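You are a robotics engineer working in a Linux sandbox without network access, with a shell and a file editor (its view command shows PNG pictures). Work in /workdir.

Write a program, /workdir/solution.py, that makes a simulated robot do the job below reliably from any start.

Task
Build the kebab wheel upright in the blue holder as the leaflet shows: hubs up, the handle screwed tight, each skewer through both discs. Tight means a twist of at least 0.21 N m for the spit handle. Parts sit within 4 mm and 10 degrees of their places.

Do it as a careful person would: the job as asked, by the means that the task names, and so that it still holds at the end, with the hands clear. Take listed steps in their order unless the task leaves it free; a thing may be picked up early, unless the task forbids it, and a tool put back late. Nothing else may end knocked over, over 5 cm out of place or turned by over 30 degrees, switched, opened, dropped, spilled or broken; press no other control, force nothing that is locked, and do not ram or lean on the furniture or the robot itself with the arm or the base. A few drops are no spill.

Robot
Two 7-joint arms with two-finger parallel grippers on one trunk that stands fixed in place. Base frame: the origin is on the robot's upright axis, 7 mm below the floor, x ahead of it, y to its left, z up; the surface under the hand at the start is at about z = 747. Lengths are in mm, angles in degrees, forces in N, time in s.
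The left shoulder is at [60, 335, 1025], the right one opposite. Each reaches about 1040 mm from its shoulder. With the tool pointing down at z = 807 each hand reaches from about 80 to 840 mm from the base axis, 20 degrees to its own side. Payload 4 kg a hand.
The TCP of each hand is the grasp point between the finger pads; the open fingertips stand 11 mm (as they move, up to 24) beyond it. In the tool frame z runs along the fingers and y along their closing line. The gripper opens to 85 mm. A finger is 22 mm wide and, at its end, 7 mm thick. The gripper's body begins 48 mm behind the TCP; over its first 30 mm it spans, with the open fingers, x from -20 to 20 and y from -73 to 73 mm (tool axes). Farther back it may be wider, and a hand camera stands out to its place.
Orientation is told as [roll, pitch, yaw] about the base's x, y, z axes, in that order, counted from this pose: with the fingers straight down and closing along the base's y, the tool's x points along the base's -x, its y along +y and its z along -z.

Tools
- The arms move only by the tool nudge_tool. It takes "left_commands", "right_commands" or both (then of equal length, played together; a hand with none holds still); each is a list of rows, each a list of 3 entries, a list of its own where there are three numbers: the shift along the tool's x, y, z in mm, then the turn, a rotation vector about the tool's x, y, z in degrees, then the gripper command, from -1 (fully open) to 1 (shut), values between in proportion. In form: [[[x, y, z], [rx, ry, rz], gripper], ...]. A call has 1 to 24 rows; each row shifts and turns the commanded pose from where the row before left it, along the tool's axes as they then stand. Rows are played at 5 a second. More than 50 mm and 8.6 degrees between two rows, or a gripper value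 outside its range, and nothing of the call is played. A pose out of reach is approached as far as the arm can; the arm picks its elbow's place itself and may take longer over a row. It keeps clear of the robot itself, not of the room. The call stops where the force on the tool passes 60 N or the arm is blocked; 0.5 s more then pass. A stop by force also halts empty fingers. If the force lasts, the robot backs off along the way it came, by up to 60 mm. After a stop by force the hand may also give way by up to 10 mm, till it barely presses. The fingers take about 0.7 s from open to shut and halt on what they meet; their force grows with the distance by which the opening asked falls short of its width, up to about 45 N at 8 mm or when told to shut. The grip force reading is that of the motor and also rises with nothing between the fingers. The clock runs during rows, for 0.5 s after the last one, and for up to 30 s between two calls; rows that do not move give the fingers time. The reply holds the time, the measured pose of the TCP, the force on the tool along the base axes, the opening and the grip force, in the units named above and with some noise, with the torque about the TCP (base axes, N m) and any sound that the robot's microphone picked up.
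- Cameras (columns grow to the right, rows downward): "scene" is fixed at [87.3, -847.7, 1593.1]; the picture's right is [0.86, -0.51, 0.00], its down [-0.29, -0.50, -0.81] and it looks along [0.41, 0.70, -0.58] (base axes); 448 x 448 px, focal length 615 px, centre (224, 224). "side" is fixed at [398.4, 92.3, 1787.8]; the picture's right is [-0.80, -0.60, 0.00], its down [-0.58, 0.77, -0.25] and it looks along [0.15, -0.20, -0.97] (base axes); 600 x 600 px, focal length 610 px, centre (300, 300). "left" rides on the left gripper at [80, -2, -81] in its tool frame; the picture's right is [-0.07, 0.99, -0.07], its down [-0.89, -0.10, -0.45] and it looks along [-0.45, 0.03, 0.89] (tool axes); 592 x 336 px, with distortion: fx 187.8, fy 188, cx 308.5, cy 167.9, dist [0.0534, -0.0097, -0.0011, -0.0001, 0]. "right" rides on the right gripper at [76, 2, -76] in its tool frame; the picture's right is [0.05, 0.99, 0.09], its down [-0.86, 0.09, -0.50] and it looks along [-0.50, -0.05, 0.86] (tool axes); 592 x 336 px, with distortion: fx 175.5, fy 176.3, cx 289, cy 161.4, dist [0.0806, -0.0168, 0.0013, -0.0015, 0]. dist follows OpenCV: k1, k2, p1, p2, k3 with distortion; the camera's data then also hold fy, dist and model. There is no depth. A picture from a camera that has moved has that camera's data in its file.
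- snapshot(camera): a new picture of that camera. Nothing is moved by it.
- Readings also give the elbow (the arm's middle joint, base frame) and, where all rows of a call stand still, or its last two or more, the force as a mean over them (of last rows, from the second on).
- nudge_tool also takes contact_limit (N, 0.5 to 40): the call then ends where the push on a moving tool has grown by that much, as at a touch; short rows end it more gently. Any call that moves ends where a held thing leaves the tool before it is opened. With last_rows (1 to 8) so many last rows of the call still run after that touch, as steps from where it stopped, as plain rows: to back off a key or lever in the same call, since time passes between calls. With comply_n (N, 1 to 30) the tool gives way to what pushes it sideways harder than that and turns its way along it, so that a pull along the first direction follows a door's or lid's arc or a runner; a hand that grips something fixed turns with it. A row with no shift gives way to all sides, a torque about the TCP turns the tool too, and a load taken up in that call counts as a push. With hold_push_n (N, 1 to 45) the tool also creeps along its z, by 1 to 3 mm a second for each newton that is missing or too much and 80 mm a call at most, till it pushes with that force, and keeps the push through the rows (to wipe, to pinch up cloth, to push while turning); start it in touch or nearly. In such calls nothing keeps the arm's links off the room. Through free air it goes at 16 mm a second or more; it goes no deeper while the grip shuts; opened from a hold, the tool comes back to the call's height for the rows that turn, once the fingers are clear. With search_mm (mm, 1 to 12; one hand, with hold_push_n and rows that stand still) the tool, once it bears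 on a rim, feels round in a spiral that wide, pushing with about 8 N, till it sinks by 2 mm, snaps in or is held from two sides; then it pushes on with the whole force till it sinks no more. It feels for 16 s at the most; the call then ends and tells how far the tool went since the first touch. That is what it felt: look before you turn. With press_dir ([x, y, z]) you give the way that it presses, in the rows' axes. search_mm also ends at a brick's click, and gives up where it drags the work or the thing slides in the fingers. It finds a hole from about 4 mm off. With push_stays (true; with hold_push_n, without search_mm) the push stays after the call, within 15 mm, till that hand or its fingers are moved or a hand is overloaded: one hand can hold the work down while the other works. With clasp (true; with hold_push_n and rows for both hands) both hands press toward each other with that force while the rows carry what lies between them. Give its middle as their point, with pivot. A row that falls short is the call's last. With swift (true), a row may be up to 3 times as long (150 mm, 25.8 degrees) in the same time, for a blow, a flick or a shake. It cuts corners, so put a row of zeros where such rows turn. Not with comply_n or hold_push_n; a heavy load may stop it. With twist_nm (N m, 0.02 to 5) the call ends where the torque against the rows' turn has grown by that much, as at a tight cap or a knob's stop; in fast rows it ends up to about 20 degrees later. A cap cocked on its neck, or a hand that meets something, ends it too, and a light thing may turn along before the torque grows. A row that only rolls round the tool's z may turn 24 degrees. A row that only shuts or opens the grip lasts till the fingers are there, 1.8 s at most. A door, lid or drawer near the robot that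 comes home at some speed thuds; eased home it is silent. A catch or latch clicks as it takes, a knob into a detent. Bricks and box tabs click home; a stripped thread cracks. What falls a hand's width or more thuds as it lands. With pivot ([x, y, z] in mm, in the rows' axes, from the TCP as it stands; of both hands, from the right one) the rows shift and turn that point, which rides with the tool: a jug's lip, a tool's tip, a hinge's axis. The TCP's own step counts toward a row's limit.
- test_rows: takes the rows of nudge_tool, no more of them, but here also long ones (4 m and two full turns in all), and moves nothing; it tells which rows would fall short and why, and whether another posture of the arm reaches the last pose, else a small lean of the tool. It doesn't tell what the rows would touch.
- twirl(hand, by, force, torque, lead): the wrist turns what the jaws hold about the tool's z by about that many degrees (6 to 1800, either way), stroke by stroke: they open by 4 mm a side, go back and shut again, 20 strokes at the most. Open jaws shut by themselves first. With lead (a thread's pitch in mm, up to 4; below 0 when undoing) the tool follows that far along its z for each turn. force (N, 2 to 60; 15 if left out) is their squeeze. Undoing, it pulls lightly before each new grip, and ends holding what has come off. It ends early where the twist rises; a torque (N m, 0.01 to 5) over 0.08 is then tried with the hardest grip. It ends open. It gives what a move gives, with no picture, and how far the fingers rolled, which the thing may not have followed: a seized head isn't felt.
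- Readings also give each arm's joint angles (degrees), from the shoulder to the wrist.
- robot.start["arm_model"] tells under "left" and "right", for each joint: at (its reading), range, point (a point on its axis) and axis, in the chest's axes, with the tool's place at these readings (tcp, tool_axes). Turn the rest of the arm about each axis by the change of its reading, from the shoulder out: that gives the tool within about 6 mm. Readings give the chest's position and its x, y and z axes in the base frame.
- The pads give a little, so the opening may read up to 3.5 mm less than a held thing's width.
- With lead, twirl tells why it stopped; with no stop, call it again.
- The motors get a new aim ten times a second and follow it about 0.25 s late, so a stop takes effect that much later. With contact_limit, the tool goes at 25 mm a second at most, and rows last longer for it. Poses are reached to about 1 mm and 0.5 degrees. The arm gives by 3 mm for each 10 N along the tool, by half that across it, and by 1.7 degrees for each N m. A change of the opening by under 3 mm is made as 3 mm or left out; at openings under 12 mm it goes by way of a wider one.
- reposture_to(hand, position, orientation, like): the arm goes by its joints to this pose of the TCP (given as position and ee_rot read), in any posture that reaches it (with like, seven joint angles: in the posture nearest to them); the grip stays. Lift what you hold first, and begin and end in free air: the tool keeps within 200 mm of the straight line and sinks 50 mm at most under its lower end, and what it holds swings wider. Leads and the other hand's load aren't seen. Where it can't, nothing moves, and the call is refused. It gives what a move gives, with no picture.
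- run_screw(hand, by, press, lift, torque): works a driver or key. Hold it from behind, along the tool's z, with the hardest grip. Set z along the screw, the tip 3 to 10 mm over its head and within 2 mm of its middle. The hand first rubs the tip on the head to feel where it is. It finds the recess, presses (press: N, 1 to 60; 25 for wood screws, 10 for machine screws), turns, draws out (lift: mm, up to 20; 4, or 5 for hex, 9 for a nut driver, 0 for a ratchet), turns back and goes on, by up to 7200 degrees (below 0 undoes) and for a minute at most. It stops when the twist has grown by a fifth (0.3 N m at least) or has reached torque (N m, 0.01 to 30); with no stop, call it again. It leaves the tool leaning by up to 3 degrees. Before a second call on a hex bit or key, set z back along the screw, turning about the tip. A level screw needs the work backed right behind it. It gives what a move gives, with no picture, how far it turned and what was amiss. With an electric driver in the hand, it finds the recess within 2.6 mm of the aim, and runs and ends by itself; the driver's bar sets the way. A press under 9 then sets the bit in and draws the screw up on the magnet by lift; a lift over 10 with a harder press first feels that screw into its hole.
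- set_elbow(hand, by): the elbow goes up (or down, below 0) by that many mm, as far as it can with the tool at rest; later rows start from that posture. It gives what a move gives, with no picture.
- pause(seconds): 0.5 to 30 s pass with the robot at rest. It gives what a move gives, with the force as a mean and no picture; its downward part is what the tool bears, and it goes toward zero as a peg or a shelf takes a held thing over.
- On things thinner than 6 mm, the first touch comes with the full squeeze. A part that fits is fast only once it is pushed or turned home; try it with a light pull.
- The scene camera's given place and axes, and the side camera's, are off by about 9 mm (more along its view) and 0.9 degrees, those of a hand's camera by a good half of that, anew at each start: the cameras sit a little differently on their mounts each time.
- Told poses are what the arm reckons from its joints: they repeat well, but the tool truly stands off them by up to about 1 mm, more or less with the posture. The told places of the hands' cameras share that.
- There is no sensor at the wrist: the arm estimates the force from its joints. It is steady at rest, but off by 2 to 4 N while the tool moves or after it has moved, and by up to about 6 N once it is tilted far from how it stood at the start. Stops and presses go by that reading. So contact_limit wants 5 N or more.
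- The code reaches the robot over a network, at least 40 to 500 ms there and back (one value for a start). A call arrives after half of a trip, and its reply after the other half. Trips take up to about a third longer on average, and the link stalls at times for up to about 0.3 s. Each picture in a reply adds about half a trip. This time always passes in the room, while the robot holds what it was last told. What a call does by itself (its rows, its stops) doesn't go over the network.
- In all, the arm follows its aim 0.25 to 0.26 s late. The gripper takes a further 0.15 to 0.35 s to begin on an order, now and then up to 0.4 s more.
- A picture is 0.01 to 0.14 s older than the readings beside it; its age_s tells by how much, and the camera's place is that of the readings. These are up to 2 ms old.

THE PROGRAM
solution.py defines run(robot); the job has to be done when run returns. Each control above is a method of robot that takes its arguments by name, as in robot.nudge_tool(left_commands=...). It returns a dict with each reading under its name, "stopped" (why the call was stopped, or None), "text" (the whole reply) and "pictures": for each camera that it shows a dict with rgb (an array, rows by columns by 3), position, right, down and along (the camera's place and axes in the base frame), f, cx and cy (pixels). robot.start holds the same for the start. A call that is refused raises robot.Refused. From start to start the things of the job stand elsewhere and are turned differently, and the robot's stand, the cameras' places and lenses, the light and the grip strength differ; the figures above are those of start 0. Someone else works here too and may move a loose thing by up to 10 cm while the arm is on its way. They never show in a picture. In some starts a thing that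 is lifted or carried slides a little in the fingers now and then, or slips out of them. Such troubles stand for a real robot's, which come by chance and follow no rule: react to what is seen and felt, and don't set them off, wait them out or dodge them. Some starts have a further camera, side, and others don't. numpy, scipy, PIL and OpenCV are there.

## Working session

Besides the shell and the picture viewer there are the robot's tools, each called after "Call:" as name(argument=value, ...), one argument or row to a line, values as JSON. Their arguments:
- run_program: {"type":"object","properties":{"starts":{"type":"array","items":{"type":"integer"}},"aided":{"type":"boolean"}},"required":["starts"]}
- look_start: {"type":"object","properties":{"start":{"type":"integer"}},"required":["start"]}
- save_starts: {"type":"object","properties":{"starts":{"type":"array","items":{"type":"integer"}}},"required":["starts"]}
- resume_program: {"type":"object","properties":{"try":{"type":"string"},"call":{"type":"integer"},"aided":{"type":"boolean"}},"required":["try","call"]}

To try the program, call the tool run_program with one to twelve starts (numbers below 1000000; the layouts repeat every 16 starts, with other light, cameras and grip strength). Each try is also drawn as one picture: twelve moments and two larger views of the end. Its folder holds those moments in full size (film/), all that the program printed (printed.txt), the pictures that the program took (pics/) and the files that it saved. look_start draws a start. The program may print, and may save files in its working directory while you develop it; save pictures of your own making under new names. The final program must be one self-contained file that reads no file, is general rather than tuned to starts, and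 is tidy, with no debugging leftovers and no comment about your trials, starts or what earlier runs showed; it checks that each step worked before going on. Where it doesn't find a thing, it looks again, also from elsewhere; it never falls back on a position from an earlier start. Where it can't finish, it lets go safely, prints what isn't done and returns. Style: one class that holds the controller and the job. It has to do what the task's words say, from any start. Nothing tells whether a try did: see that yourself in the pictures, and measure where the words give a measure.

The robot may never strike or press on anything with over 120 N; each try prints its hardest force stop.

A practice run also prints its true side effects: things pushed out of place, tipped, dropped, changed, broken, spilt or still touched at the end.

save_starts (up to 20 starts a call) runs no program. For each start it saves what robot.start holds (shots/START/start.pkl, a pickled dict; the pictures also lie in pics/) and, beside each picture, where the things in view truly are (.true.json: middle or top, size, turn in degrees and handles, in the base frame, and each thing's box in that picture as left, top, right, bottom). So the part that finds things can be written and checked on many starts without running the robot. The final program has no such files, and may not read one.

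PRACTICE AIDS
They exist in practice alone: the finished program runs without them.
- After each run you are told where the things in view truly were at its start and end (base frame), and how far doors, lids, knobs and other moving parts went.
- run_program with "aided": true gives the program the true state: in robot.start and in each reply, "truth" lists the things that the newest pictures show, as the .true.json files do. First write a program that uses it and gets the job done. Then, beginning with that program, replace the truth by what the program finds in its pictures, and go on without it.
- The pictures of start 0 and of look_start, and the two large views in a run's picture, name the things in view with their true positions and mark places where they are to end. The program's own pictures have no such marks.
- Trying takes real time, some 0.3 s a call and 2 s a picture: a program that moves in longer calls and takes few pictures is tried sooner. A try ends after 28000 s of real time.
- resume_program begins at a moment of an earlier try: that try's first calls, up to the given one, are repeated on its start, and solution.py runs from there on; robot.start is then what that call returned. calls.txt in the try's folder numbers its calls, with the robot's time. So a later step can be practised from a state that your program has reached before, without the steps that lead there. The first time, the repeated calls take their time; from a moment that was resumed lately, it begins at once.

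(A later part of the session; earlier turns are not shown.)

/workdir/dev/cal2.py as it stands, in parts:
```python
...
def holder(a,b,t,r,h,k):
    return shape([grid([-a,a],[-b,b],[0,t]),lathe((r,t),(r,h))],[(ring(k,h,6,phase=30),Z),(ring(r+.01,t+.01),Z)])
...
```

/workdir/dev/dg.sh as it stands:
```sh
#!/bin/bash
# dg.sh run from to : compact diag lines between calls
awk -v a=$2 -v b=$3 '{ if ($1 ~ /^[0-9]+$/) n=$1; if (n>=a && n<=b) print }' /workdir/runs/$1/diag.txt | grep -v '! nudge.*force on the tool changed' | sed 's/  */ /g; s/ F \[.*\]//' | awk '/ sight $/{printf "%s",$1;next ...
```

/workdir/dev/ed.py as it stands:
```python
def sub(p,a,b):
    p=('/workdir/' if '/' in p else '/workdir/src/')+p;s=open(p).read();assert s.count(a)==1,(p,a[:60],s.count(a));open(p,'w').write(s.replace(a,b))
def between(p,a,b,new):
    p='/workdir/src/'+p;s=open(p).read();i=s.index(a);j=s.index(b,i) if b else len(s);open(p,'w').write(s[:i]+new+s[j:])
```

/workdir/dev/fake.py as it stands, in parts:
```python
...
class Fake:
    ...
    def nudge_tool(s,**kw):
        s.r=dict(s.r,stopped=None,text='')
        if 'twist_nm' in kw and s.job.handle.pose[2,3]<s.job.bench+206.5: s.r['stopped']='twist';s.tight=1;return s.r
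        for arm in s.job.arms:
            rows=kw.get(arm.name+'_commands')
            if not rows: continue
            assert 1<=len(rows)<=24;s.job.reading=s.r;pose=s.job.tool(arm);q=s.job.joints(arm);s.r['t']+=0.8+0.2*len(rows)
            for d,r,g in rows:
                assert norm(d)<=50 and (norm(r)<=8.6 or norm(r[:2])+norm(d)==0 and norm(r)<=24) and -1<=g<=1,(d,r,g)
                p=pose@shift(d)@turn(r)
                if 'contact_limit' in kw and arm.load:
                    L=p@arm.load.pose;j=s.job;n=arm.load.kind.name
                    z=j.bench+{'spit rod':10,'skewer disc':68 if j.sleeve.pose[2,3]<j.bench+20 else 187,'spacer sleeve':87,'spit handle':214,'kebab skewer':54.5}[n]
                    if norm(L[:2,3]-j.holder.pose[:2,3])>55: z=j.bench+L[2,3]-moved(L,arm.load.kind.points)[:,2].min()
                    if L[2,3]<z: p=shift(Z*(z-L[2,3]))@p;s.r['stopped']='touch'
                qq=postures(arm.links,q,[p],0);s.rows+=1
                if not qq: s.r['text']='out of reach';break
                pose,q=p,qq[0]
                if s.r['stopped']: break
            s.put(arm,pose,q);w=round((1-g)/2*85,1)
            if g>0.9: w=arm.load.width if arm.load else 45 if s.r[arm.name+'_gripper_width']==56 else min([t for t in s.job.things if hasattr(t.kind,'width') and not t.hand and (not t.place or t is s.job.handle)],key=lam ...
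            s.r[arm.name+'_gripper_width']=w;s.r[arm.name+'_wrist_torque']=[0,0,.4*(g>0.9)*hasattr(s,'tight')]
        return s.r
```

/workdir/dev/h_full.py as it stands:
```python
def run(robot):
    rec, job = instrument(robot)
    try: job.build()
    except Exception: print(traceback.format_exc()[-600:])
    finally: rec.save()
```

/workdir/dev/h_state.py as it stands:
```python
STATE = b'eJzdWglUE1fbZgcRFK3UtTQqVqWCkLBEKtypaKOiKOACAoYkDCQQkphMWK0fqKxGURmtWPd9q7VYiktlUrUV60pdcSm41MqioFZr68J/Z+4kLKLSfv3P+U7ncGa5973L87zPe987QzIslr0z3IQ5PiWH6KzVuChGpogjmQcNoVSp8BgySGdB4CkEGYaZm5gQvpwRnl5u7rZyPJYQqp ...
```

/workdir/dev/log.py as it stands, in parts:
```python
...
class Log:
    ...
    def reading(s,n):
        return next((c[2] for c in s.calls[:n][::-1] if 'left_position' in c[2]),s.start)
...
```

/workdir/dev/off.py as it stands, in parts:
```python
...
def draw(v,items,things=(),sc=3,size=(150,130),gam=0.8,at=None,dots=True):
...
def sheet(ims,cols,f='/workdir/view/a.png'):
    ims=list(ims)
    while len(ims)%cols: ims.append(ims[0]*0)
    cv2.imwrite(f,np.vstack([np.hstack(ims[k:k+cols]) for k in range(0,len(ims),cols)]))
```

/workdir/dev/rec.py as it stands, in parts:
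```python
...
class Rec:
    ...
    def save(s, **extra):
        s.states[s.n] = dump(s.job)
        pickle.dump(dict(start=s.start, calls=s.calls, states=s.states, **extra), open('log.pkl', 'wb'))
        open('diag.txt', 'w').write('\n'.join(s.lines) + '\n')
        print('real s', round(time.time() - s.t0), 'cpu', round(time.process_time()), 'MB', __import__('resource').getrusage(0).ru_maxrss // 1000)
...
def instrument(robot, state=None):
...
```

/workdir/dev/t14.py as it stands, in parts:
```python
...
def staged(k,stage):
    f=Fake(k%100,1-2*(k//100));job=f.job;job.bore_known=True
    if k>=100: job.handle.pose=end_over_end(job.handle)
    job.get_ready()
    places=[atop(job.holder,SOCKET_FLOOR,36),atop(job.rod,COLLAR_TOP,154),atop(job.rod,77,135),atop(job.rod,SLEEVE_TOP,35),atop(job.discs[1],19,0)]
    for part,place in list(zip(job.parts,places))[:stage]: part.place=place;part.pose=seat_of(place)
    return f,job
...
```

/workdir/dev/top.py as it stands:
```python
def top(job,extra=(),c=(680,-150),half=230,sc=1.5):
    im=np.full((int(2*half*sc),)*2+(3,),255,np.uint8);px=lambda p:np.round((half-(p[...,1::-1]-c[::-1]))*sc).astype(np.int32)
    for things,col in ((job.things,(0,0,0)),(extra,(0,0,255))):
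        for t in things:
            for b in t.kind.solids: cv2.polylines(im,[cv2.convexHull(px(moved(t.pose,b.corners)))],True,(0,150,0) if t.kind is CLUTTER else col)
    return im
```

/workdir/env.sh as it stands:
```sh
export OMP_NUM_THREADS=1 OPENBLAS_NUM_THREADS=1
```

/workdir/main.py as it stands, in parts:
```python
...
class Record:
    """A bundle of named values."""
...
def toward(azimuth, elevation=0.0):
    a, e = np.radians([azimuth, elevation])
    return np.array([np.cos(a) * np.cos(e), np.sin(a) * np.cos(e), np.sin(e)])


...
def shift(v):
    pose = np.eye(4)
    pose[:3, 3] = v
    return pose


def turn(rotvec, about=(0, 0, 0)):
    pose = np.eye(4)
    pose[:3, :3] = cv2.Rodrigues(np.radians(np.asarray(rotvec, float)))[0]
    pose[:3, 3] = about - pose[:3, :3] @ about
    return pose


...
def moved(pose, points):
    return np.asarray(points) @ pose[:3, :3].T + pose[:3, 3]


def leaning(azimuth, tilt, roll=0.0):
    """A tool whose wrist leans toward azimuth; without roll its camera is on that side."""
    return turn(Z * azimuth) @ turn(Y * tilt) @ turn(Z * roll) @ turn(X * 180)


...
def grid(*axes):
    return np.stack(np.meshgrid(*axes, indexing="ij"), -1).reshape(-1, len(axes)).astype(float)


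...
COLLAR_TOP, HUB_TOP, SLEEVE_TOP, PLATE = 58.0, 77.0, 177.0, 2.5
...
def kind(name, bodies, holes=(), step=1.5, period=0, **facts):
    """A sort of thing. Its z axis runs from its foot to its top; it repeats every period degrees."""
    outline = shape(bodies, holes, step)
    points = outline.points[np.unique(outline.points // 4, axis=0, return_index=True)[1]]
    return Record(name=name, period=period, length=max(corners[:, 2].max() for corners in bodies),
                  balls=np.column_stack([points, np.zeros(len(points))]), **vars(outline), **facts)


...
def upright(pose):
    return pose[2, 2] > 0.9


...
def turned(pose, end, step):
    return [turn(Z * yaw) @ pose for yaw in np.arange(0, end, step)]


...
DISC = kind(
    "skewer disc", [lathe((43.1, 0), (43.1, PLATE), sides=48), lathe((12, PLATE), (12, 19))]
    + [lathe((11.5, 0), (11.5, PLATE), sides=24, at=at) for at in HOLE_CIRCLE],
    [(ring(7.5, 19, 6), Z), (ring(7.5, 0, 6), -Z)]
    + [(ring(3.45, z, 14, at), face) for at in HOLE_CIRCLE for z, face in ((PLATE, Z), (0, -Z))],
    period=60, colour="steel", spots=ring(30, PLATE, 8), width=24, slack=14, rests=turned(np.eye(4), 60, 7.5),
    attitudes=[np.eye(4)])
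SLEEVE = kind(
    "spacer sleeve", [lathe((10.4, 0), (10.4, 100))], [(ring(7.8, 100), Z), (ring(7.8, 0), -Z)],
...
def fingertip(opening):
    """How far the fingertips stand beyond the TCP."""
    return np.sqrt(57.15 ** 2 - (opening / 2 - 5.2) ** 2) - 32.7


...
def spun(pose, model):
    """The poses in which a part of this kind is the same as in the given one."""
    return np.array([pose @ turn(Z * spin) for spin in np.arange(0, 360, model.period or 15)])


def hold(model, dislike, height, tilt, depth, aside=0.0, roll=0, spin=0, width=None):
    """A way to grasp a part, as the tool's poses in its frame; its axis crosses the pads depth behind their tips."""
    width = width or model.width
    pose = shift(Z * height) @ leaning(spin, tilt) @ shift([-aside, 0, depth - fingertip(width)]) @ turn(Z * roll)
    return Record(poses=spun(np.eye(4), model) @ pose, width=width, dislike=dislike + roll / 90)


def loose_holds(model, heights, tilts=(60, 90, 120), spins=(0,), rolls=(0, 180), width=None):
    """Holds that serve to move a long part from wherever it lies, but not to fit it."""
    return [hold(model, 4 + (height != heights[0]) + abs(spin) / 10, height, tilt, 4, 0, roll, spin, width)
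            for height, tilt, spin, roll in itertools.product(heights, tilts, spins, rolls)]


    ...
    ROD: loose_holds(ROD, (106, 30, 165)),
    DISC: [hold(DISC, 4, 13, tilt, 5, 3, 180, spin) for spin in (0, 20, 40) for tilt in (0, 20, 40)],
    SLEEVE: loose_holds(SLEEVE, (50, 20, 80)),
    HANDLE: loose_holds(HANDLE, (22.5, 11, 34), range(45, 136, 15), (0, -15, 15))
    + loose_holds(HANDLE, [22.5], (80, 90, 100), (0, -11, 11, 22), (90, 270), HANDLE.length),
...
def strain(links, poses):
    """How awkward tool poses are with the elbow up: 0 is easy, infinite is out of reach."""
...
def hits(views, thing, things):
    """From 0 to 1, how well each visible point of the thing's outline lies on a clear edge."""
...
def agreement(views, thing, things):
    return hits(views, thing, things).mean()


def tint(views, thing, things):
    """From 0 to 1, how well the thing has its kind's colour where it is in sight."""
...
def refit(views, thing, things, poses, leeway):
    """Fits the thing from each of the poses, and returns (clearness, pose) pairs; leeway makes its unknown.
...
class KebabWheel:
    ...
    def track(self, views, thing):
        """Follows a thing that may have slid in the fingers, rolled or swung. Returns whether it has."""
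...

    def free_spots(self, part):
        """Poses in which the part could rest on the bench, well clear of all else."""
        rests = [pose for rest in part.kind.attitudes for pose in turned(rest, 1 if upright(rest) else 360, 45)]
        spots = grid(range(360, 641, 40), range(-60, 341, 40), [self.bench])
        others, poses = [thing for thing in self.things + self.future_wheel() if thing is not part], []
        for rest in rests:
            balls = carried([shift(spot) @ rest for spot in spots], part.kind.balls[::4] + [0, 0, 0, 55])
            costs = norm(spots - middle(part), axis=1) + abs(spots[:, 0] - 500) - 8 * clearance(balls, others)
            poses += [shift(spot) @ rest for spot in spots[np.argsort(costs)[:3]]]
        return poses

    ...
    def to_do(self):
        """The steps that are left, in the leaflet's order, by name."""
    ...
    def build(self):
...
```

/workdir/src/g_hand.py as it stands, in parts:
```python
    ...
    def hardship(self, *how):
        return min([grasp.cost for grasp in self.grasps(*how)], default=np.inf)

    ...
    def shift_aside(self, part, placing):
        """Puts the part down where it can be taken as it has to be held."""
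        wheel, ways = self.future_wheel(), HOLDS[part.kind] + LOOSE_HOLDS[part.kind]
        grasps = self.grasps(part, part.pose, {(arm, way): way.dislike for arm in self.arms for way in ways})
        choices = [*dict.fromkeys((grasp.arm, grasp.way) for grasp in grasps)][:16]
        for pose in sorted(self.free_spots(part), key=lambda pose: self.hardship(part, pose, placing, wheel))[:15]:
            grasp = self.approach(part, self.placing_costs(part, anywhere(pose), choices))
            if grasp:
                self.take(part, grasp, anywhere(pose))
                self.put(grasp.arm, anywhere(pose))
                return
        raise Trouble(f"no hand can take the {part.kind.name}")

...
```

Call:
run_program(
  starts=[27,0,2,4,9,12],
  aided=true,
)

```text
start 27: the program ran to its end; ended at 574 s after 181 calls; force stops 0; side effects: none; picture: runs/021_start27/film.png
truly, at the start (base frame, mm): spit rod middle [754.0, -24.0, 770.0], turned 5.0 degrees; skewer disc middle [521.0, 178.0, 756.0], turned -21.0 degrees; skewer disc middle [599.0, 362.0, 756.0], turned 9.0 degrees; spacer sleeve middle [744.0, 146.0, 804.0], turned -85.0 degrees; kebab skewer middle [579.0, -83.0, 837.0], turned -85.0 degrees; kebab skewer middle [628.0, -78.0, 837.0], turned -85.0 degrees; kebab skewer middle [583.0, -128.0, 837.0], turned -85.0 degrees; kebab skewer middle [633.0, -123.0, 837.0], turned -85.0 degrees; kebab skewer middle [587.0, -175.0, 837.0], turned -85.0 degrees; kebab skewer middle [637.0, -170.0, 837.0], turned -85.0 degrees; spit handle middle [488.0, -21.0, 760.0], turned 172.0 degrees; gas valve middle [552.0, -363.0, 778.0], turned -85.0 degrees; gas valve middle [707.0, -305.0, 778.0], turned -76.0 degrees; gas valve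 middle [681.0, -367.0, 778.0], turned -97.0 degrees; gas valve middle [652.0, -424.0, 778.0], turned -107.0 degrees
truly, at the end (base frame, mm): spit rod middle [605.0, 69.0, 862.0], turned 35.0 degrees; skewer disc middle [450.0, 178.0, 756.0], turned -156.0 degrees; skewer disc middle [599.0, 362.0, 756.0], turned 9.0 degrees; spacer sleeve middle [744.0, 146.0, 804.0], turned -85.0 degrees; kebab skewer middle [579.0, -83.0, 837.0], turned -85.0 degrees; kebab skewer middle [628.0, -78.0, 837.0], turned -85.0 degrees; kebab skewer middle [583.0, -128.0, 837.0], turned -85.0 degrees; kebab skewer middle [633.0, -123.0, 837.0], turned -85.0 degrees; kebab skewer middle [587.0, -175.0, 837.0], turned -85.0 degrees; kebab skewer middle [637.0, -170.0, 837.0], turned -85.0 degrees; spit handle middle [488.0, -21.0, 760.0], turned 172.0 degrees; gas valve middle [552.0, -363.0, 778.0], turned -85.0 degrees; gas valve middle [652.0, -424.0, 778.0], turned -107.0 degrees; gas valve middle [681.0, -367.0, 778.0], turned -97.0 degrees; gas valve middle [707.0, -305.0, 778.0], turned -76.0 degrees; igniter module middle [766.0, -359.0, 783.0], turned -76.0 degrees
Setback: the skewer disc slipped out of the fingers
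Setback: the skewer disc slipped out of the fingers
Setback: the skewer disc slipped out of the fingers
Setback: no hand can take the skewer disc
Setback: no hand can take the skewer disc
Setback: no hand can take the skewer disc
Setback: no hand can take the skewer disc
Setback: no hand can take the skewer disc
Setback: no hand can take the skewer disc
Not done: put on the lower disc; put on the sleeve; put on the upper disc; put on the handle; screw the handle tight; thread 6 of the skewers; check the wheel; make sure that the handle is tight
real s 752 cpu 192 MB 452

start 0: the program ran to its end; ended at 1276 s after 416 calls; force stops 0; side effects: kb handle on the floor; kb disc was dropped, not set down; picture: runs/021_start0/film.png
truly, at the start (base frame, mm): spit rod middle [707.0, -84.0, 772.0], turned -1.0 degrees; skewer disc middle [414.0, 43.0, 757.0], turned 84.0 degrees; skewer disc middle [618.0, 257.0, 757.0], turned -114.0 degrees; spacer sleeve middle [714.0, 87.0, 805.0], turned -91.0 degrees; kebab skewer middle [527.0, -125.0, 838.0], turned -91.0 degrees; kebab skewer middle [577.0, -126.0, 838.0], turned -91.0 degrees; kebab skewer middle [528.0, -170.0, 838.0], turned -91.0 degrees; kebab skewer middle [578.0, -171.0, 838.0], turned -91.0 degrees; kebab skewer middle [527.0, -218.0, 838.0], turned -91.0 degrees; kebab skewer middle [577.0, -218.0, 838.0], turned -91.0 degrees; spit handle middle [766.0, 14.0, 761.0], turned -58.0 degrees; gas valve middle [483.0, -364.0, 779.0], turned -38.0 degrees; gas valve middle [615.0, -348.0, 779.0], turned -100.0 degrees; gas valve middle [471.0, -430.0, 779.0], turned -58.0 degrees
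truly, at the end (base frame, mm): 
Setback: the spit handle slipped out of the fingers
Setback: the spit handle slipped out of the fingers
Setback: the spit handle slipped out of the fingers
Setback: the skewer disc slipped out of the fingers
Setback: the skewer disc slipped out of the fingers
Setback: the skewer disc slipped out of the fingers
Setback: no hand can take the skewer disc
Setback: no hand can take the skewer disc
Setback: no hand can take the skewer disc
Setback: no hand can take the skewer disc
Setback: no hand can take the skewer disc
Setback: no hand can take the skewer disc
Not done: put on the lower disc; put on the sleeve; put on the upper disc; put on the handle; screw the handle tight; thread 6 of the skewers; check the wheel; make sure that the handle is tight
real s 1407 cpu 354 MB 580

start 2: the program ran to its end; ended at 855 s after 281 calls; force stops 0; side effects: kb disc was dropped, not set down; kb disc was dropped, not set down; picture: runs/021_start2/film.png
truly, at the start (base frame, mm): spit rod middle [814.0, -134.0, 768.0], turned -4.0 degrees; skewer disc middle [554.0, 80.0, 753.0], turned -164.0 degrees; skewer disc middle [687.0, 265.0, 753.0], turned -51.0 degrees; spacer sleeve middle [830.0, 36.0, 801.0], turned -94.0 degrees; kebab skewer middle [633.0, -166.0, 834.0], turned -93.0 degrees; kebab skewer middle [683.0, -169.0, 834.0], turned -93.0 degrees; kebab skewer middle [631.0, -211.0, 834.0], turned -93.0 degrees; kebab skewer middle [680.0, -214.0, 834.0], turned -93.0 degrees; kebab skewer middle [628.0, -258.0, 834.0], turned -93.0 degrees; kebab skewer middle [678.0, -261.0, 834.0], turned -94.0 degrees; spit handle middle [586.0, -105.0, 757.0], turned 166.0 degrees; gas valve middle [626.0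, -394.0, 775.0], turned -65.0 degrees
truly, at the end (base frame, mm): 
Setback: the skewer disc slipped out of the fingers
Setback: the skewer disc slipped out of the fingers
Setback: the skewer disc slipped out of the fingers
Setback: the skewer disc slipped out of the fingers
Setback: no hand can take the skewer disc
Setback: no hand can take the skewer disc
Setback: no hand can take the skewer disc
Setback: no hand can take the skewer disc
Setback: no hand can take the skewer disc
Setback: no hand can take the skewer disc
Setback: no hand can take the skewer disc
Not done: put on the upper disc; put on the handle; screw the handle tight; thread 6 of the skewers; check the wheel; make sure that the handle is tight
real s 1028 cpu 240 MB 470

start 4: the program ran to its end; ended at 453 s after 150 calls; force stops 0; side effects: none; picture: runs/021_start4/film.png
truly, at the start (base frame, mm): spit rod middle [695.0, -135.0, 768.0], turned -1.0 degrees; skewer disc middle [382.0, 42.0, 753.0], turned -160.0 degrees; skewer disc middle [604.0, 189.0, 753.0], turned 32.0 degrees; spacer sleeve middle [704.0, 36.0, 801.0], turned -91.0 degrees; kebab skewer middle [515.0, -174.0, 834.0], turned -91.0 degrees; kebab skewer middle [565.0, -175.0, 834.0], turned -91.0 degrees; kebab skewer middle [515.0, -219.0, 834.0], turned -91.0 degrees; kebab skewer middle [565.0, -220.0, 834.0], turned -91.0 degrees; kebab skewer middle [514.0, -266.0, 834.0], turned -91.0 degrees; kebab skewer middle [564.0, -267.0, 834.0], turned -91.0 degrees; spit handle middle [557.0, 69.0, 757.0], turned -71.0 degrees; gas valve middle [466.0, -442.0, 775.0], turned -104.0 degrees; gas valve middle [580.0, -400.0, 775.0], turned -93.0 degrees
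truly, at the end (base frame, mm): spit rod middle [558.0, -26.0, 859.0], turned 149.0 degrees; skewer disc middle [388.0, 59.0, 753.0], turned -99.0 degrees; skewer disc middle [604.0, 189.0, 753.0], turned 32.0 degrees; spacer sleeve middle [704.0, 36.0, 801.0], turned -91.0 degrees; kebab skewer middle [515.0, -174.0, 834.0], turned -91.0 degrees; kebab skewer middle [565.0, -175.0, 834.0], turned -91.0 degrees; kebab skewer middle [515.0, -219.0, 834.0], turned -91.0 degrees; kebab skewer middle [565.0, -220.0, 834.0], turned -91.0 degrees; kebab skewer middle [514.0, -266.0, 834.0], turned -91.0 degrees; kebab skewer middle [564.0, -267.0, 834.0], turned -91.0 degrees; spit handle middle [557.0, 69.0, 757.0], turned -71.0 degrees; gas valve middle [466.0, -442.0, 775.0], turned -104.0 degrees; gas valve middle [580.0, -400.0, 775.0], turned -93.0 degrees; gas valve middle [493.0, -522.0, 775.0], turned -92.0 degrees; gas valve middle [620.0, -518.0, 775.0], turned -140.0 degrees; igniter cell middle [694.0, -409.0, 772.0], turned -91.0 degrees
Setback: the skewer disc slipped out of the fingers
Setback: the skewer disc slipped out of the fingers
Setback: no hand can take the skewer disc
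Setback: no hand can take the skewer disc
Setback: no hand can take the skewer disc
Setback: no hand can take the skewer disc
Setback: no hand can take the skewer disc
Setback: no hand can take the skewer disc
Setback: no hand can take the skewer disc
Not done: put on the lower disc; put on the sleeve; put on the upper disc; put on the handle; screw the handle tight; thread 6 of the skewers; check the wheel; make sure that the handle is tight
real s 637 cpu 160 MB 451

start 9: the program ran to its end; ended at 1445 s after 491 calls; force stops 0; side effects: kb disc was dropped, not set down; kb disc was dropped, not set down; picture: runs/021_start9/film.png
truly, at the start (base frame, mm): spit rod middle [727.0, -175.0, 771.0], turned -6.0 degrees; skewer disc middle [446.0, 104.0, 756.0], turned 80.0 degrees; skewer disc middle [786.0, 216.0, 756.0], turned -134.0 degrees; spacer sleeve middle [749.0, -5.0, 804.0], turned -96.0 degrees; kebab skewer middle [544.0, -200.0, 837.0], turned -96.0 degrees; kebab skewer middle [594.0, -205.0, 837.0], turned -96.0 degrees; kebab skewer middle [540.0, -245.0, 837.0], turned -96.0 degrees; kebab skewer middle [590.0, -250.0, 837.0], turned -96.0 degrees; kebab skewer middle [536.0, -292.0, 837.0], turned -96.0 degrees; kebab skewer middle [586.0, -297.0, 837.0], turned -96.0 degrees; spit handle middle [668.0, -177.0, 760.0], turned -141.0 degrees; gas valve middle [478.0, -421.0, 778.0], turned -140.0 degrees; gas valve middle [510.0, -487.0, 778.0], turned -102.0 degrees; gas valve middle [643.0, -455.0, 778.0], turned -88.0 degrees; gas valve middle [591.0, -499.0, 778.0], turned -131.0 degrees; igniter cell middle [705.0, -448.0, 775.0], turned -96.0 degrees
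truly, at the end (base frame, mm): spit rod middle [598.0, -56.0, 862.0], turned 144.0 degrees; skewer disc middle [598.0, -55.0, 824.0], turned 144.0 degrees; skewer disc middle [598.0, -55.0, 943.0], turned -95.0 degrees; spacer sleeve middle [598.0, -55.0, 883.0], turned -94.0 degrees; kebab skewer middle [544.0, -200.0, 837.0], turned -96.0 degrees; kebab skewer middle [594.0, -205.0, 837.0], turned -96.0 degrees; kebab skewer middle [540.0, -245.0, 837.0], turned -96.0 degrees; kebab skewer middle [590.0, -250.0, 837.0], turned -96.0 degrees; kebab skewer middle [536.0, -292.0, 837.0], turned -96.0 degrees; kebab skewer middle [586.0, -297.0, 837.0], turned -96.0 degrees; spit handle middle [598.0, -56.0, 982.0], turned -97.0 degrees; gas valve middle [478.0, -421.0, 778.0], turned -140.0 degrees; gas valve middle [510.0, -487.0, 778.0], turned -102.0 degrees; gas valve middle [591.0, -499.0, 778.0], turned -131.0 degrees; gas valve middle [643.0, -455.0, 778.0], turned -88.0 degrees; igniter cell middle [705.0, -448.0, 775.0], turned -96.0 degrees
Setback: the spit handle slipped out of the fingers
Setback: the spit handle slipped out of the fingers
Setback: the spit handle slipped out of the fingers
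Setback: the skewer disc slipped out of the fingers
Setback: the skewer disc slipped out of the fingers
Setback: the skewer disc slipped out of the fingers
Setback: the skewer disc slipped out of the fingers
Not done: make sure that the handle is tight
real s 1560 cpu 350 MB 494

start 12: the program ran to its end; ended at 1690 s after 556 calls; force stops 0; side effects: none; picture: runs/021_start12/film.png
truly, at the start (base frame, mm): spit rod middle [785.0, -117.0, 767.0], turned -2.0 degrees; skewer disc middle [553.0, 276.0, 752.0], turned 69.0 degrees; skewer disc middle [700.0, 224.0, 752.0], turned 7.0 degrees; spacer sleeve middle [795.0, 54.0, 800.0], turned -92.0 degrees; kebab skewer middle [605.0, -154.0, 833.0], turned -92.0 degrees; kebab skewer middle [655.0, -156.0, 833.0], turned -92.0 degrees; kebab skewer middle [604.0, -199.0, 833.0], turned -92.0 degrees; kebab skewer middle [654.0, -201.0, 833.0], turned -92.0 degrees; kebab skewer middle [602.0, -246.0, 833.0], turned -92.0 degrees; kebab skewer middle [652.0, -248.0, 833.0], turned -92.0 degrees; spit handle middle [681.0, -118.0, 756.0], turned -20.0 degrees; gas valve middle [585.0, -372.0, 774.0], turned -140.0 degrees
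truly, at the end (base frame, mm): spit rod middle [648.0, -7.0, 858.0], turned 28.0 degrees; skewer disc middle [648.0, -7.0, 939.0], turned 150.0 degrees; skewer disc middle [648.0, -7.0, 820.0], turned -92.0 degrees; spacer sleeve middle [649.0, -7.0, 879.0], turned -109.0 degrees; kebab skewer middle [605.0, -154.0, 833.0], turned -92.0 degrees; kebab skewer middle [655.0, -156.0, 833.0], turned -92.0 degrees; kebab skewer middle [604.0, -199.0, 833.0], turned -92.0 degrees; kebab skewer middle [654.0, -201.0, 833.0], turned -92.0 degrees; kebab skewer middle [602.0, -246.0, 833.0], turned -92.0 degrees; kebab skewer middle [652.0, -248.0, 833.0], turned -92.0 degrees; spit handle middle [648.0, -7.0, 978.0], turned 35.0 degrees; gas valve middle [585.0, -372.0, 774.0], turned -140.0 degrees; gas valve middle [622.0, -456.0, 774.0], turned -50.0 degrees; gas valve middle [677.0, -357.0, 774.0], turned -90.0 degrees; gas valve middle [671.0, -496.0, 774.0], turned -40.0 degrees; igniter module middle [765.0, -456.0, 779.0], turned -87.0 degrees
Setback: the spit handle slipped out of the fingers
Setback: the spit handle slipped out of the fingers
Setback: the spit handle slipped out of the fingers
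Setback: the skewer disc is no longer where it was
Setback: the skewer disc slipped out of the fingers
Setback: the skewer disc slipped out of the fingers
Setback: the skewer disc slipped out of the fingers
Setback: the skewer disc slipped out of the fingers
Not done: make sure that the handle is tight
real s 1785 cpu 393 MB 473
```

```bash
cd /workdir; . ./env.sh; for s in 27 0 2 4 9 12; do echo == $s; awk '/CHAOS/{print} /> confirm/{c=1} c&&/weigh/{getline; print; c=0}' runs/021_start$s/diag.txt | sed 's/  */ /g; s/ yaw [-0-9.]*//; s/tyaw.*//' | cut -c1-120; done
```

```text
== 27
 73 209 CHAOS drop 20 of 32 disc* [-31.9 42.2 214.5] tilt 41.3 ERR [ 52.3 -67.2 204.4] ttilt 0 
 0.59 disc [-56. 41.7 17.6] tilt 7.8 ERR [0.2 0.3 0.5] ttilt 8 
 0.62 disc [-53.6 38. 17.7] tilt 7.9 ERR [0.6 0.6 0.6] ttilt 8 
 149 462 CHAOS drop 11 of 13 disc* [-28.1 21.8 251.3] tilt 3.2 ERR [ 26.1 -15.6 234.2] ttilt 8 
 0.60 disc [-155.1 110. 9.6] tilt 179.9 ERR [ 0.1 0.6 -0.5] ttilt 180 
== 0
 42 137 CHAOS drop 13 of 42 handle* [103.9 50.3 138.5] tilt 115.0 ERR [-93.3 59.6 125.2] ttilt 90 
 0.48 handle [ 92.6 -82.7 13.4] tilt 89.9 ERR [-0.7 0.6 0.1] ttilt 90 
 92 298 CHAOS drop 6 of 30 handle* [ 60.4 -44.1 138.2] tilt 89.9 ERR [-32.8 39.3 124.9] ttilt 90 
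 0.39 handle [ 69.8 -16.2 14.7] tilt 89.0 ERR [0.6 1.1 1.5] ttilt 90 
 142 463 CHAOS drop 21 of 29 handle* [-15.7 91.8 141. ] tilt 77.5 ERR [-84.9 109.1 127.7] ttilt 90 
 0.46 handle [-34.2 101.8 22. ] tilt 179.1 ERR [ 0.5 0.1 -0.3] ttilt 180 
 239 709 CHAOS drop 16 of 18 disc* [-14.9 2.5 261.6] tilt 1.4 ERR [138.8 -17.1 251.5] ttilt 0 
 0.10 disc [119.4 -96. 246.4] tilt 127.6 ERR [ 69.1 -329.6 236.3] ttilt 0 
 0.11 disc [110.9 -76.6 236. ] tilt 143.8 ERR [ 60.6 -310.2 225.9] ttilt 0 
 0.07 disc [ 82.3 -33.3 259.5] tilt 121.3 ERR [ 32. -266.9 249.4] ttilt 0 
 0.59 disc [-84.6 243.5 23.9] tilt 14.3 ERR [ 0.1 0.9 -0.3] ttilt 15 
 321 1005 CHAOS drop 5 of 38 disc* [-84.4 244.2 220.1] tilt 14.5 ERR [ 0.3 1.6 196. ] ttilt 15 
 0.54 disc [-89.8 249.2 9.7] tilt 0.2 ERR [ 0.9 0.7 -0.4] ttilt 0 
 0.68 disc [ 34.8 -72.9 9.8] tilt 179.9 
== 2
 69 203 CHAOS drop 8 of 14 disc* [-106.6 83. 261.8] tilt 0.4 ERR [ 20.4 -16.2 253.4] ttilt 0 
 0.58 disc [-127.8 99.8 9.6] tilt 0.1 ERR [0.2 0.7 1.2] ttilt 0 
 111 338 CHAOS drop 6 of 14 disc* [-128.6 99.2 233. ] tilt 0.5 ERR [ -0.6 0. 224.7] ttilt 0 
 0.66 disc [-131.2 97.3 8.8] tilt 0.0 ERR [-0.2 0.1 0.4] ttilt 0 
 207 607 CHAOS drop 13 of 16 disc* [ 2.7 84.7 241.6] tilt 0.5 ERR [ 2.8 85.5 165.2] ttilt 0 
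 0.63 disc [ 2.4 131. 9. ] tilt 0.3 ERR [-0.6 -0.1 0.6] ttilt 0 
 249 742 CHAOS drop 13 of 13 disc* [ -0.3 -1.6 255.1] tilt 0.2 ERR [ -0.3 -0.8 178.7] ttilt 0 
 0.62 disc [-14.5 113.3 8.1] tilt 179.8 
== 4
 74 203 CHAOS drop 8 of 12 disc* [-100.9 38. 230.6] tilt 0.3 ERR [ 74.9 -29.8 220.7] ttilt 0 
 0.60 disc [-142.8 58.2 9.5] tilt 0.0 ERR [-0. 0.4 -0.4] ttilt 0 
 118 347 CHAOS drop 14 of 14 disc* [ -0.2 0.7 256.9] tilt 0.0 ERR [142.6 -57.1 247.1] ttilt 0 
 0.58 disc [-169.4 84.1 8.9] tilt 179.9 ERR [ 0.3 -0.7 -1. ] ttilt 180 
== 9
 42 143 CHAOS drop 9 of 22 handle* [-28.3 -79. 188.8] tilt 89.9 ERR [-98. 41.2 175. ] ttilt 90 
 0.52 handle [-129.8 99.7 12.5] tilt 89.9 ERR [ 0.4 -0.2 -1.3] ttilt 89 
 90 295 CHAOS drop 18 of 18 handle* [-78.2 316.4 38.7] tilt 89.9 ERR [ 52.1 216.5 25. ] ttilt 89 
 0.48 handle [-61.5 152.6 13.3] tilt 90.0 ERR [-0.3 -0.3 -0.4] ttilt 90 
 142 462 CHAOS drop 8 of 8 handle* [-23.5 203.1 88. ] tilt 90.9 ERR [37.8 50.2 74.3] ttilt 90 
 0.39 handle [ 48.5 256.1 13.1] tilt 89.3 ERR [-0.2 0.3 -0.7] ttilt 90 
 220 684 CHAOS drop 18 of 18 disc* [-151.2 160.8 260.6] tilt 0.8 ERR [ 1. -0.4 250.7] ttilt 0 
 0.50 disc [-146. 158.5 9.5] tilt 0.1 ERR [ 0.2 -0.7 -0.4] ttilt 0 
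 264 822 CHAOS drop 9 of 16 disc* [-110. 118.1 261.8] tilt 1.8 ERR [ 36.2 -41.2 251.9] ttilt 0 
 0.61 disc [-130.3 145.8 9.2] tilt 0.1 ERR [-0. -0.4 -0.7] ttilt 0 
 363 1084 CHAOS drop 13 of 38 disc* [154. 216. 262.1] tilt 24.3 ERR [-33.7 -57.3 252.2] ttilt 0 
 0.58 disc [166.6 226.5 9.6] tilt 0.1 ERR [-0.1 -0.7 -0.3] ttilt 0 
 403 1210 CHAOS drop 11 of 47 disc* [138.5 200.4 301.7] tilt 12.1 ERR [-28.2 -26.8 291.8] ttilt 0 
 0.60 disc [146.8 205.2 9.2] tilt 0.2 ERR [ 0.1 -0. -0.7] ttilt 0 
== 12
 42 143 CHAOS drop 13 of 23 handle* [-94.6 31.4 137.9] tilt 84.7 ERR [-126.2 142.5 125.6] ttilt 90 
 0.54 handle [-27.9 -76.9 13.3] tilt 90.3 ERR [ 0.5 -0.9 1. ] ttilt 90 
 93 325 CHAOS drop 15 of 15 handle* [-169.4 107. 39.5] tilt 90.1 ERR [-141.1 183. 27.2] ttilt 90 
 0.51 handle [-166.6 105. 11.8] tilt 90.0 ERR [-0.2 -0.9 -0.5] ttilt 90 
 145 494 CHAOS drop 15 of 36 handle* [-183.2 105.4 138.6] tilt 59.6 ERR [-16.9 -0.5 126.4] ttilt 90 
 0.47 handle [-337.3 58.2 12.6] tilt 89.4 ERR [1. 0.3 0.3] ttilt 90 
 0.63 disc [ 6.6 186. 9.5] tilt 0.2 ERR [ 0.7 -0.8 -0. ] ttilt 0 
 279 874 CHAOS drop 4 of 48 disc* [ 5.6 185.8 172.5] tilt 0.4 ERR [ -0.3 -1. 163. ] ttilt 0 
 0.59 disc [ 4. 190.7 9.8] tilt 0.2 ERR [ 0. -0.1 0.2] ttilt 0 
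 320 1008 CHAOS drop 8 of 15 disc* [ 9.5 190.9 252.7] tilt 0.6 ERR [ 5.5 0.1 243.2] ttilt 0 
 0.56 disc [ 35.4 192.3 9.5] tilt 0.3 ERR [ 0.4 -0.6 -0. ] ttilt 0 
 426 1312 CHAOS drop 8 of 16 disc* [-69.5 205.8 224.8] tilt 0.5 ERR [ 26.6 -77. 215.3] ttilt 0 
 0.53 disc [-88.3 265.2 9.2] tilt 0.2 ERR [-0.3 -0.6 -0.3] ttilt 0 
 468 1451 CHAOS drop 5 of 21 disc* [-88. 264.2 211.9] tilt 0.3 ERR [ 0.1 -1.7 202.3] ttilt 0 
 0.59 disc [-84.7 266.1 9.8] tilt 0.2 ERR [ 0.4 -0.8 0.2] ttilt 0 
```

```bash
cd /workdir; . ./env.sh; cat > /tmp/e.py <<'E'
exec(open('/workdir/dev/ed.py').read())
between('c_arm.py','def hold(','def loose_holds','''def hold(model, dislike, height, tilt, depth, aside=0.0, roll=0, spin=0, width=None, radius=0):
    """A way to grasp a part, as the tool's poses in its frame; the pads pinch it depth behind their tips."""
    width = width or model.width
    pose = shift(Z * height + radius * toward(spin)) @ leaning(spin, tilt) \\
        @ shift([-aside, 0, depth - fingertip(width)]) @ turn(Z * roll)
    return Record(poses=spun(np.eye(4), model) @ pose, width=width, dislike=dislike + roll / 90)


''')
sub('c_arm.py','''for spin in (0, 20, 40) for tilt in (0, 20, 40)],
''','''for spin in (0, 20, 40) for tilt in (0, 20, 40)]
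    + [hold(DISC, tilt / 10, PLATE / 2, tilt, 7, 0, 180, 30, width=69, radius=40) for tilt in (140, 150, 160)],
''')
sub('b_things.py','''SLEEVE = kind(''','''TOPPLING_DISC = turn(-X * 70) @ shift(-Y * 51.3)
SLEEVE = kind(''')
between('g_hand.py','    def free_spots','        spots = grid(range(360','''    def free_spots(self, part):
        """Poses in which to leave the part on the bench, well clear of all else; a disc is to end with its hub up."""
        attitudes = [TOPPLING_DISC] if part.kind is DISC and part.pose[2, 2] < 0 else part.kind.attitudes
        rests = [pose for rest in attitudes for pose in turned(rest, 1 if upright(rest) else 360, 45)]
''')
E
python3 /tmp/e.py; ./build.sh dev/h_full.py; cat dev/t14.py; cat dev/state.py; python3 -c "
from main import *
print(moved(TOPPLING_DISC,DISC.points)[:,2].min(),moved(TOPPLING_DISC,DISC.points)[:,2].max(),TOPPLING_DISC[:3,2])"
```

```text
"""t14.py layouts part stage count : plans one step with the part moved at random (0 = unmoved)"""
exec(open('/workdir/dev/fake.py').read());exec(open('/workdir/dev/top.py').read())
def staged(k,stage):
    f=Fake(k%100,1-2*(k//100));job=f.job;job.bore_known=True
    if k>=100: job.handle.pose=end_over_end(job.handle)
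    job.get_ready()
    places=[atop(job.holder,SOCKET_FLOOR,36),atop(job.rod,COLLAR_TOP,154),atop(job.rod,77,135),atop(job.rod,SLEEVE_TOP,35),atop(job.discs[1],19,0)]
    for part,place in list(zip(job.parts,places))[:stage]: part.place=place;part.pose=seat_of(place)
    return f,job
def step(f,job):
    n=len(job.to_do())+sum(not s.place for s in job.skewers);t=time.time();msg=[]
    while job.setbacks<4 and len(job.to_do())+sum(not s.place for s in job.skewers)==n:
        try: job.get_ready();next(iter(job.to_do().values()))()
        except Trouble as e: job.setbacks+=1;msg.append(str(e))
    return job.setbacks,sum('> shift_aside' in l for l in f.rec.lines),round(time.time()-t),set(msg) or ''
def displace(job,part,rng):
    p0=part.pose;others=[t for t in job.things if t is not part]
    while True:
        part.pose=p0;part.pose=shift(toward(rng.uniform(0,360))*rng.uniform(40,100))@turn(Z*rng.uniform(-45,45),middle(part))@p0
        if clearance(carried([part.pose],part.kind.balls),others)[0]>8 and middle(part)[0]>job.holder.pose[0,3]-240: return
if 't14' in sys.argv[0]:
  for k in map(int,sys.argv[1].split(',')):
    for i in map(int,sys.argv[4].split(',')):
        f,job=staged(k,int(sys.argv[3]));part=job.parts[int(sys.argv[2])]
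        if i: displace(job,part,np.random.default_rng(k*1000+i))
        im=top(job,[part],middle(part)[:2],160,1);at=middle(part)[:2].round();r=step(f,job);print(k,i,at,*r,flush=True)
        if r[0]>=4: cv2.imwrite(f'/tmp/bad_{sys.argv[2]}_{k}_{i}.png',cv2.putText(im,f'{k} {i} {at}',(3,12),0,0.4,0))
import pickle,sys,zlib,base64
S=pickle.load(open(f'/workdir/runs/{sys.argv[1]}/log.pkl','rb'))['states']
open('/workdir/dev/h_state.py','w').write('STATE = %r\n'%base64.b64encode(zlib.compress(S[int(sys.argv[2])])))
0.057128307795132116 97.21038494315323 [0.         0.93969262 0.34202014]
```

```bash
cd /workdir; . ./env.sh; for s in 27 0 2 4; do grep -n -B6 -m1 "no hand can take" runs/021_start$s/diag.txt | sed 's/  */ /g' | cut -c1-100 | grep ">" ; done; cat > /tmp/q.py <<'E'
exec(open('/workdir/dev/t14.py').read())
for k,stage,off in ((11,1,(-155,110)),(0,1,(35,-73)),(2,3,(-14.5,113)),(4,1,(-169,84))):
    f,job=staged(k,stage);part=job.parts[stage]
    part.pose=shift([*(job.holder.pose[:2,3]+off),job.bench+19])@turn(X*180)
    t=time.time()
    try: next(iter(job.to_do().values()))()
    except Trouble as e: print(e)
    print(k,round(time.time()-t),*[l[:110] for l in f.rec.lines if 'approach ' in l or 'lower' in l][:3],sep='\n')
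E
sed -i "s/else 45 if s.r\[arm.name+'_gripper_width'\]==56 else/else 45 if s.r[arm.name+'_gripper_width']==56 else 69 if s.r[arm.name+'_gripper_width']==83 else/" dev/fake.py; python3 /tmp/q.py
```

```text
90- 181 574 > install skewer disc
92- 181 574 > shift_aside skewer disc
236- 416 1276 > install skewer disc
238- 416 1276 > shift_aside skewer disc
144- 281 855 > install skewer disc
146- 281 855 > shift_aside skewer disc
72- 150 453 > install skewer disc
74- 150 453 > shift_aside skewer disc
11
5
   8    22   approach 41.18 right [-155.   38.   73.] az -90 tilt 30 cam -90 w 83.0 F [0.0, 0.0, 0.0] phi 150
  23    45     lower -0.06 right [-204.  150.   88.] az -180 tilt 80 cam 0 w 69.0 F [0.0, 0.0, 0.0]
  33    60  approach 4.89 left [-131.  142.  115.] az -13 tilt 31 cam -171 w 38.0 F [0.0, 0.0, 0.0] phi 40
no hand can take the skewer disc
0
2
2
9
   4    12   approach 30.72 right [-85. 154.  67.] az 150 tilt 40 cam 150 w 83.0 F [0.0, 0.0, 0.0] phi 140
  19    34     lower -0.06 right [-121.  160.   89.] az -90 tilt 70 cam 90 w 69.0 F [0.0, 0.0, 0.0]
  28    49  approach 4.23 left [-104.  245.  103.] az 69 tilt 45 cam -59 w 38.0 F [0.0, 0.0, 0.0] phi 30
4
6
   6    15   approach 58.0 right [-169.    3.   67.] az -90 tilt 40 cam -90 w 83.0 F [0.0, 0.0, 0.0] phi 140
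  21    39     lower -0.06 right [-197.  127.   89.] az -180 tilt 70 cam 0 w 69.0 F [0.0, 0.0, 0.0]
  31    60  approach 4.89 left [-122.  149.  110.] az 31 tilt 38 cam 155 w 38.0 F [0.0, 0.0, 0.0] phi 40
```

```bash
cd /workdir; . ./env.sh; cat > /tmp/e.py <<'E'
exec(open('/workdir/dev/ed.py').read())
sub('g_hand.py','''        for pose in sorted(self.free_spots(part), key=lambda pose: self.hardship(part, pose, placing, wheel))[:15]:
''','''
        def dislike(pose):
            return self.hardship(part, pose, placing, wheel) \\
                + min(strain(arm.links, pose @ way.poses).min() for arm, way in choices)

        for pose in sorted(self.free_spots(part) if choices else [], key=dislike)[:15]:
''')
E
python3 /tmp/e.py; ./build.sh dev/h_full.py;python3 /tmp/q.py; python3 dev/state.py 021_start27 181; cat > dev/h_x.py <<'E'
def run(robot):
    rec, job = instrument(robot, STATE)
    todo = job.to_do; job.setbacks = 0
    n = len(todo())
    job.to_do = lambda: {} if len(todo()) < n else todo()
    try: job.build()
    except Exception: print(traceback.format_exc()[-600:])
    finally: rec.save()
E
cp dev/h_x.py dev/h_step.py; ./build.sh dev/h_state.py dev/h_step.py
```

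```text
11
5
   8    22   approach 20.38 left [-155.  191.   67.] az 90 tilt 40 cam 90 w 83.0 F [0.0, 0.0, 0.0] phi 140
  23    46     lower -0.06 left [-178.  178.   89.] az 45 tilt 70 cam -135 w 69.0 F [0.0, 0.0, 0.0]
  32    63  approach 5.19 left [-215.  108.  110.] az -104 tilt 38 cam 20 w 38.0 F [0.0, 0.0, 0.0] phi 40
no hand can take the skewer disc
0
1
2
8
   4    12   approach 30.72 right [-85. 154.  67.] az 150 tilt 40 cam 150 w 83.0 F [0.0, 0.0, 0.0] phi 140
  19    34     lower -0.06 right [-121.  160.   89.] az -90 tilt 70 cam 90 w 69.0 F [0.0, 0.0, 0.0]
  28    49  approach 4.23 left [-104.  245.  103.] az 69 tilt 45 cam -59 w 38.0 F [0.0, 0.0, 0.0] phi 30
4
6
   6    13   approach 20.26 left [-99. 125.  67.] az 30 tilt 40 cam 30 w 83.0 F [0.0, 0.0, 0.0] phi 140
  22    43     lower -0.06 left [-131.  234.   89.] az 45 tilt 70 cam -135 w 69.0 F [0.0, 0.0, 0.0]
  31    60  approach 5.97 left [-168.  165.  110.] az -104 tilt 38 cam 20 w 38.0 F [0.0, 0.0, 0.0] phi 40
```

Call:
resume_program(
  try="021_start27",
  call=181,
  aided=true,
)

```text
start 27: the program ran to its end; ended at 957 s after 130 calls; force stops 0; side effects: none; picture: runs/022_start27/film.png
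truly, at the start (base frame, mm): spit rod middle [754.0, -24.0, 770.0], turned 5.0 degrees; skewer disc middle [521.0, 178.0, 756.0], turned -21.0 degrees; skewer disc middle [599.0, 362.0, 756.0], turned 9.0 degrees; spacer sleeve middle [744.0, 146.0, 804.0], turned -85.0 degrees; kebab skewer middle [579.0, -83.0, 837.0], turned -85.0 degrees; kebab skewer middle [628.0, -78.0, 837.0], turned -85.0 degrees; kebab skewer middle [583.0, -128.0, 837.0], turned -85.0 degrees; kebab skewer middle [633.0, -123.0, 837.0], turned -85.0 degrees; kebab skewer middle [587.0, -175.0, 837.0], turned -85.0 degrees; kebab skewer middle [637.0, -170.0, 837.0], turned -85.0 degrees; spit handle middle [488.0, -21.0, 760.0], turned 172.0 degrees; gas valve middle [552.0, -363.0, 778.0], turned -85.0 degrees; gas valve middle [707.0, -305.0, 778.0], turned -76.0 degrees; gas valve middle [681.0, -367.0, 778.0], turned -97.0 degrees; gas valve middle [652.0, -424.0, 778.0], turned -107.0 degrees
truly, at the end (base frame, mm): spit rod middle [605.0, 69.0, 862.0], turned 35.0 degrees; skewer disc middle [605.0, 69.0, 824.0], turned -145.0 degrees; skewer disc middle [599.0, 362.0, 756.0], turned 9.0 degrees; spacer sleeve middle [744.0, 146.0, 804.0], turned -85.0 degrees; kebab skewer middle [579.0, -83.0, 837.0], turned -85.0 degrees; kebab skewer middle [628.0, -78.0, 837.0], turned -85.0 degrees; kebab skewer middle [583.0, -128.0, 837.0], turned -85.0 degrees; kebab skewer middle [633.0, -123.0, 837.0], turned -85.0 degrees; kebab skewer middle [587.0, -175.0, 837.0], turned -85.0 degrees; kebab skewer middle [637.0, -170.0, 837.0], turned -85.0 degrees; spit handle middle [488.0, -21.0, 760.0], turned 172.0 degrees; gas valve middle [552.0, -363.0, 778.0], turned -85.0 degrees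; gas valve middle [652.0, -424.0, 778.0], turned -107.0 degrees; gas valve middle [681.0, -367.0, 778.0], turned -97.0 degrees; gas valve middle [707.0, -305.0, 778.0], turned -76.0 degrees; igniter module middle [766.0, -359.0, 783.0], turned -76.0 degrees
Setback: the skewer disc is not seen in its place
Setback: the skewer disc slipped out of the fingers
Not done: make sure that the handle is tight
real s 381 cpu 92 MB 252
```

```bash
cd /workdir; . ./env.sh; dev/dg.sh 022_start27 0 62 150 | grep -v "^ 0.[012]"; grep -B3 -A1 -m1 "left the tool" runs/022_start27/diag.txt | cut -c1-150
```

```text
 1 575 > install skewer disc
 1 575 approach
 1 575 > shift_aside skewer disc
 1 575 approach
 1 575 approach
 1 575 approach
 1 575 approach
 4 588 approach 24.53 left [-190. 183. 68.] az 114 tilt 40 cam 114 w 85.0 phi 140
 5 588 measure 0.51 disc [-155. 109.5 9.5] tilt 179.9 yaw -10.6 ERR [ 0.2 0.1 -0.5] ttilt 180 tyaw -11
 10 599 take 72.2 40.5
 10 599 > put
 12 607 > insert
14 0.41 disc* [-162.4 203.7 45.6] tilt 64.1 yaw -0.3 ERR [ 3.8 21.3 -30.5] ttilt 70 tyaw 25
18 0.42 disc* [-164.6 183.3 57.8] tilt 70.0 yaw -4.8 ERR [ 2.6 18.9 -34.3] ttilt 76 tyaw 26
22 0.41 disc* [-165.1 182.9 45.2] tilt 70.1 yaw -4.7 ERR [ 2.1 19.5 -35.9] ttilt 76 tyaw 26
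 22 617 lower -6.81 left [-165. 138. 122.] az -88 tilt 64 cam 84 w 72.2
26 0.01 disc [-165.2 182.8 52. ] tilt 70.0 yaw 24.9 ERR [ 52. 104.4 41.9] ttilt 0 tyaw 13
 26 623 TROUBLE in put the skewer disc is not seen in its place
 26 623 TROUBLE in shift_aside the skewer disc is not seen in its place
 26 623 TROUBLE in install the skewer disc is not seen in its place
 29 636 > refind skewer disc
 49 682 weigh 
 0.62 disc [-217.3 78.9 9.9] tilt 0.7 yaw 13.3 ERR [-0.1 0.5 -0.1] ttilt 0 tyaw 13 
 -0.01 disc [-157.5 110. 8.4] tilt 175.3 yaw -9.6 ERR [59.7 31.6 -1.7] ttilt 0 tyaw 13
 49 682 > confirm skewer disc
 50 716 watch left [-179. 34. 98.] az -173 tilt 7 cam -124 w 84.6
 54 729 watch left [-138. 93. 114.] az 65 tilt 44 cam 69 w 84.6
 57 737 weigh 
 0.57 disc [-217.2 79.1 9.8] tilt 0.3 yaw 13.3 ERR [ 0. 0.7 -0.3] ttilt 0 tyaw 13
 57 737 > install skewer disc
 60 749 approach 5.55 left [-203. 121. 72.] az 68 tilt 40 cam 68 w 38.2 phi 40
 61 749 measure 0.55 disc [-217.3 78.8 9.7] tilt 0.3 yaw 13.3 ERR [-0.1 0.4 -0.4] ttilt 0 tyaw 13
  61   749  measure 0.55 disc [-217.3   78.8    9.7] tilt 0.3 yaw 13.3 ERR [-0.1  0.4 -0.4] ttilt 0 tyaw 13
  66   760  take 25.7 40.9
  66   760  > put
  67   761   ! nudge_tool ['heard: thud', 'stopped in row 6 (left hand): the held thing left the tool']
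  67   761   TROUBLE in put the skewer disc slipped out of the fingers
```

```bash
cd /workdir; . ./env.sh; cat > /tmp/q.py <<'E'
exec(open('/workdir/dev/log.py').read())
L=Log('022_start27');ims=[]
job=L.job(12);job.reading=L.reading(12);d=job.arms[0].load
views=L.views(job,12)
for v in views: ims.append(draw(v,[d],job.things,sc=2,size=(300,200)))
print(agreement(views,d,job.things), len(hits(views,d,job.things)))
p=d.pose
print([(c,len(hits(views,d,job.things)),agreement(views,d,job.things),tint(views,d,job.things)) for c,_ in refit(views,d,job.things,[p],job.leeway)]);d.pose=p
job.track(views,d);print(agreement(views,d,job.things), len(hits(views,d,job.things)),tint(views,d,job.things))
for v in views: ims.append(draw(v,[d],job.things,sc=2,size=(300,200)))
sheet(ims,2)
E
python3 /tmp/q.py
```

```text
0.25855959151327107 210
[(np.float64(0.3101540703110844), 210, np.float64(0.33622862960228816), np.float64(0.5261696047253079))]
0.40378387981724745 266 0.8888888888888888
```

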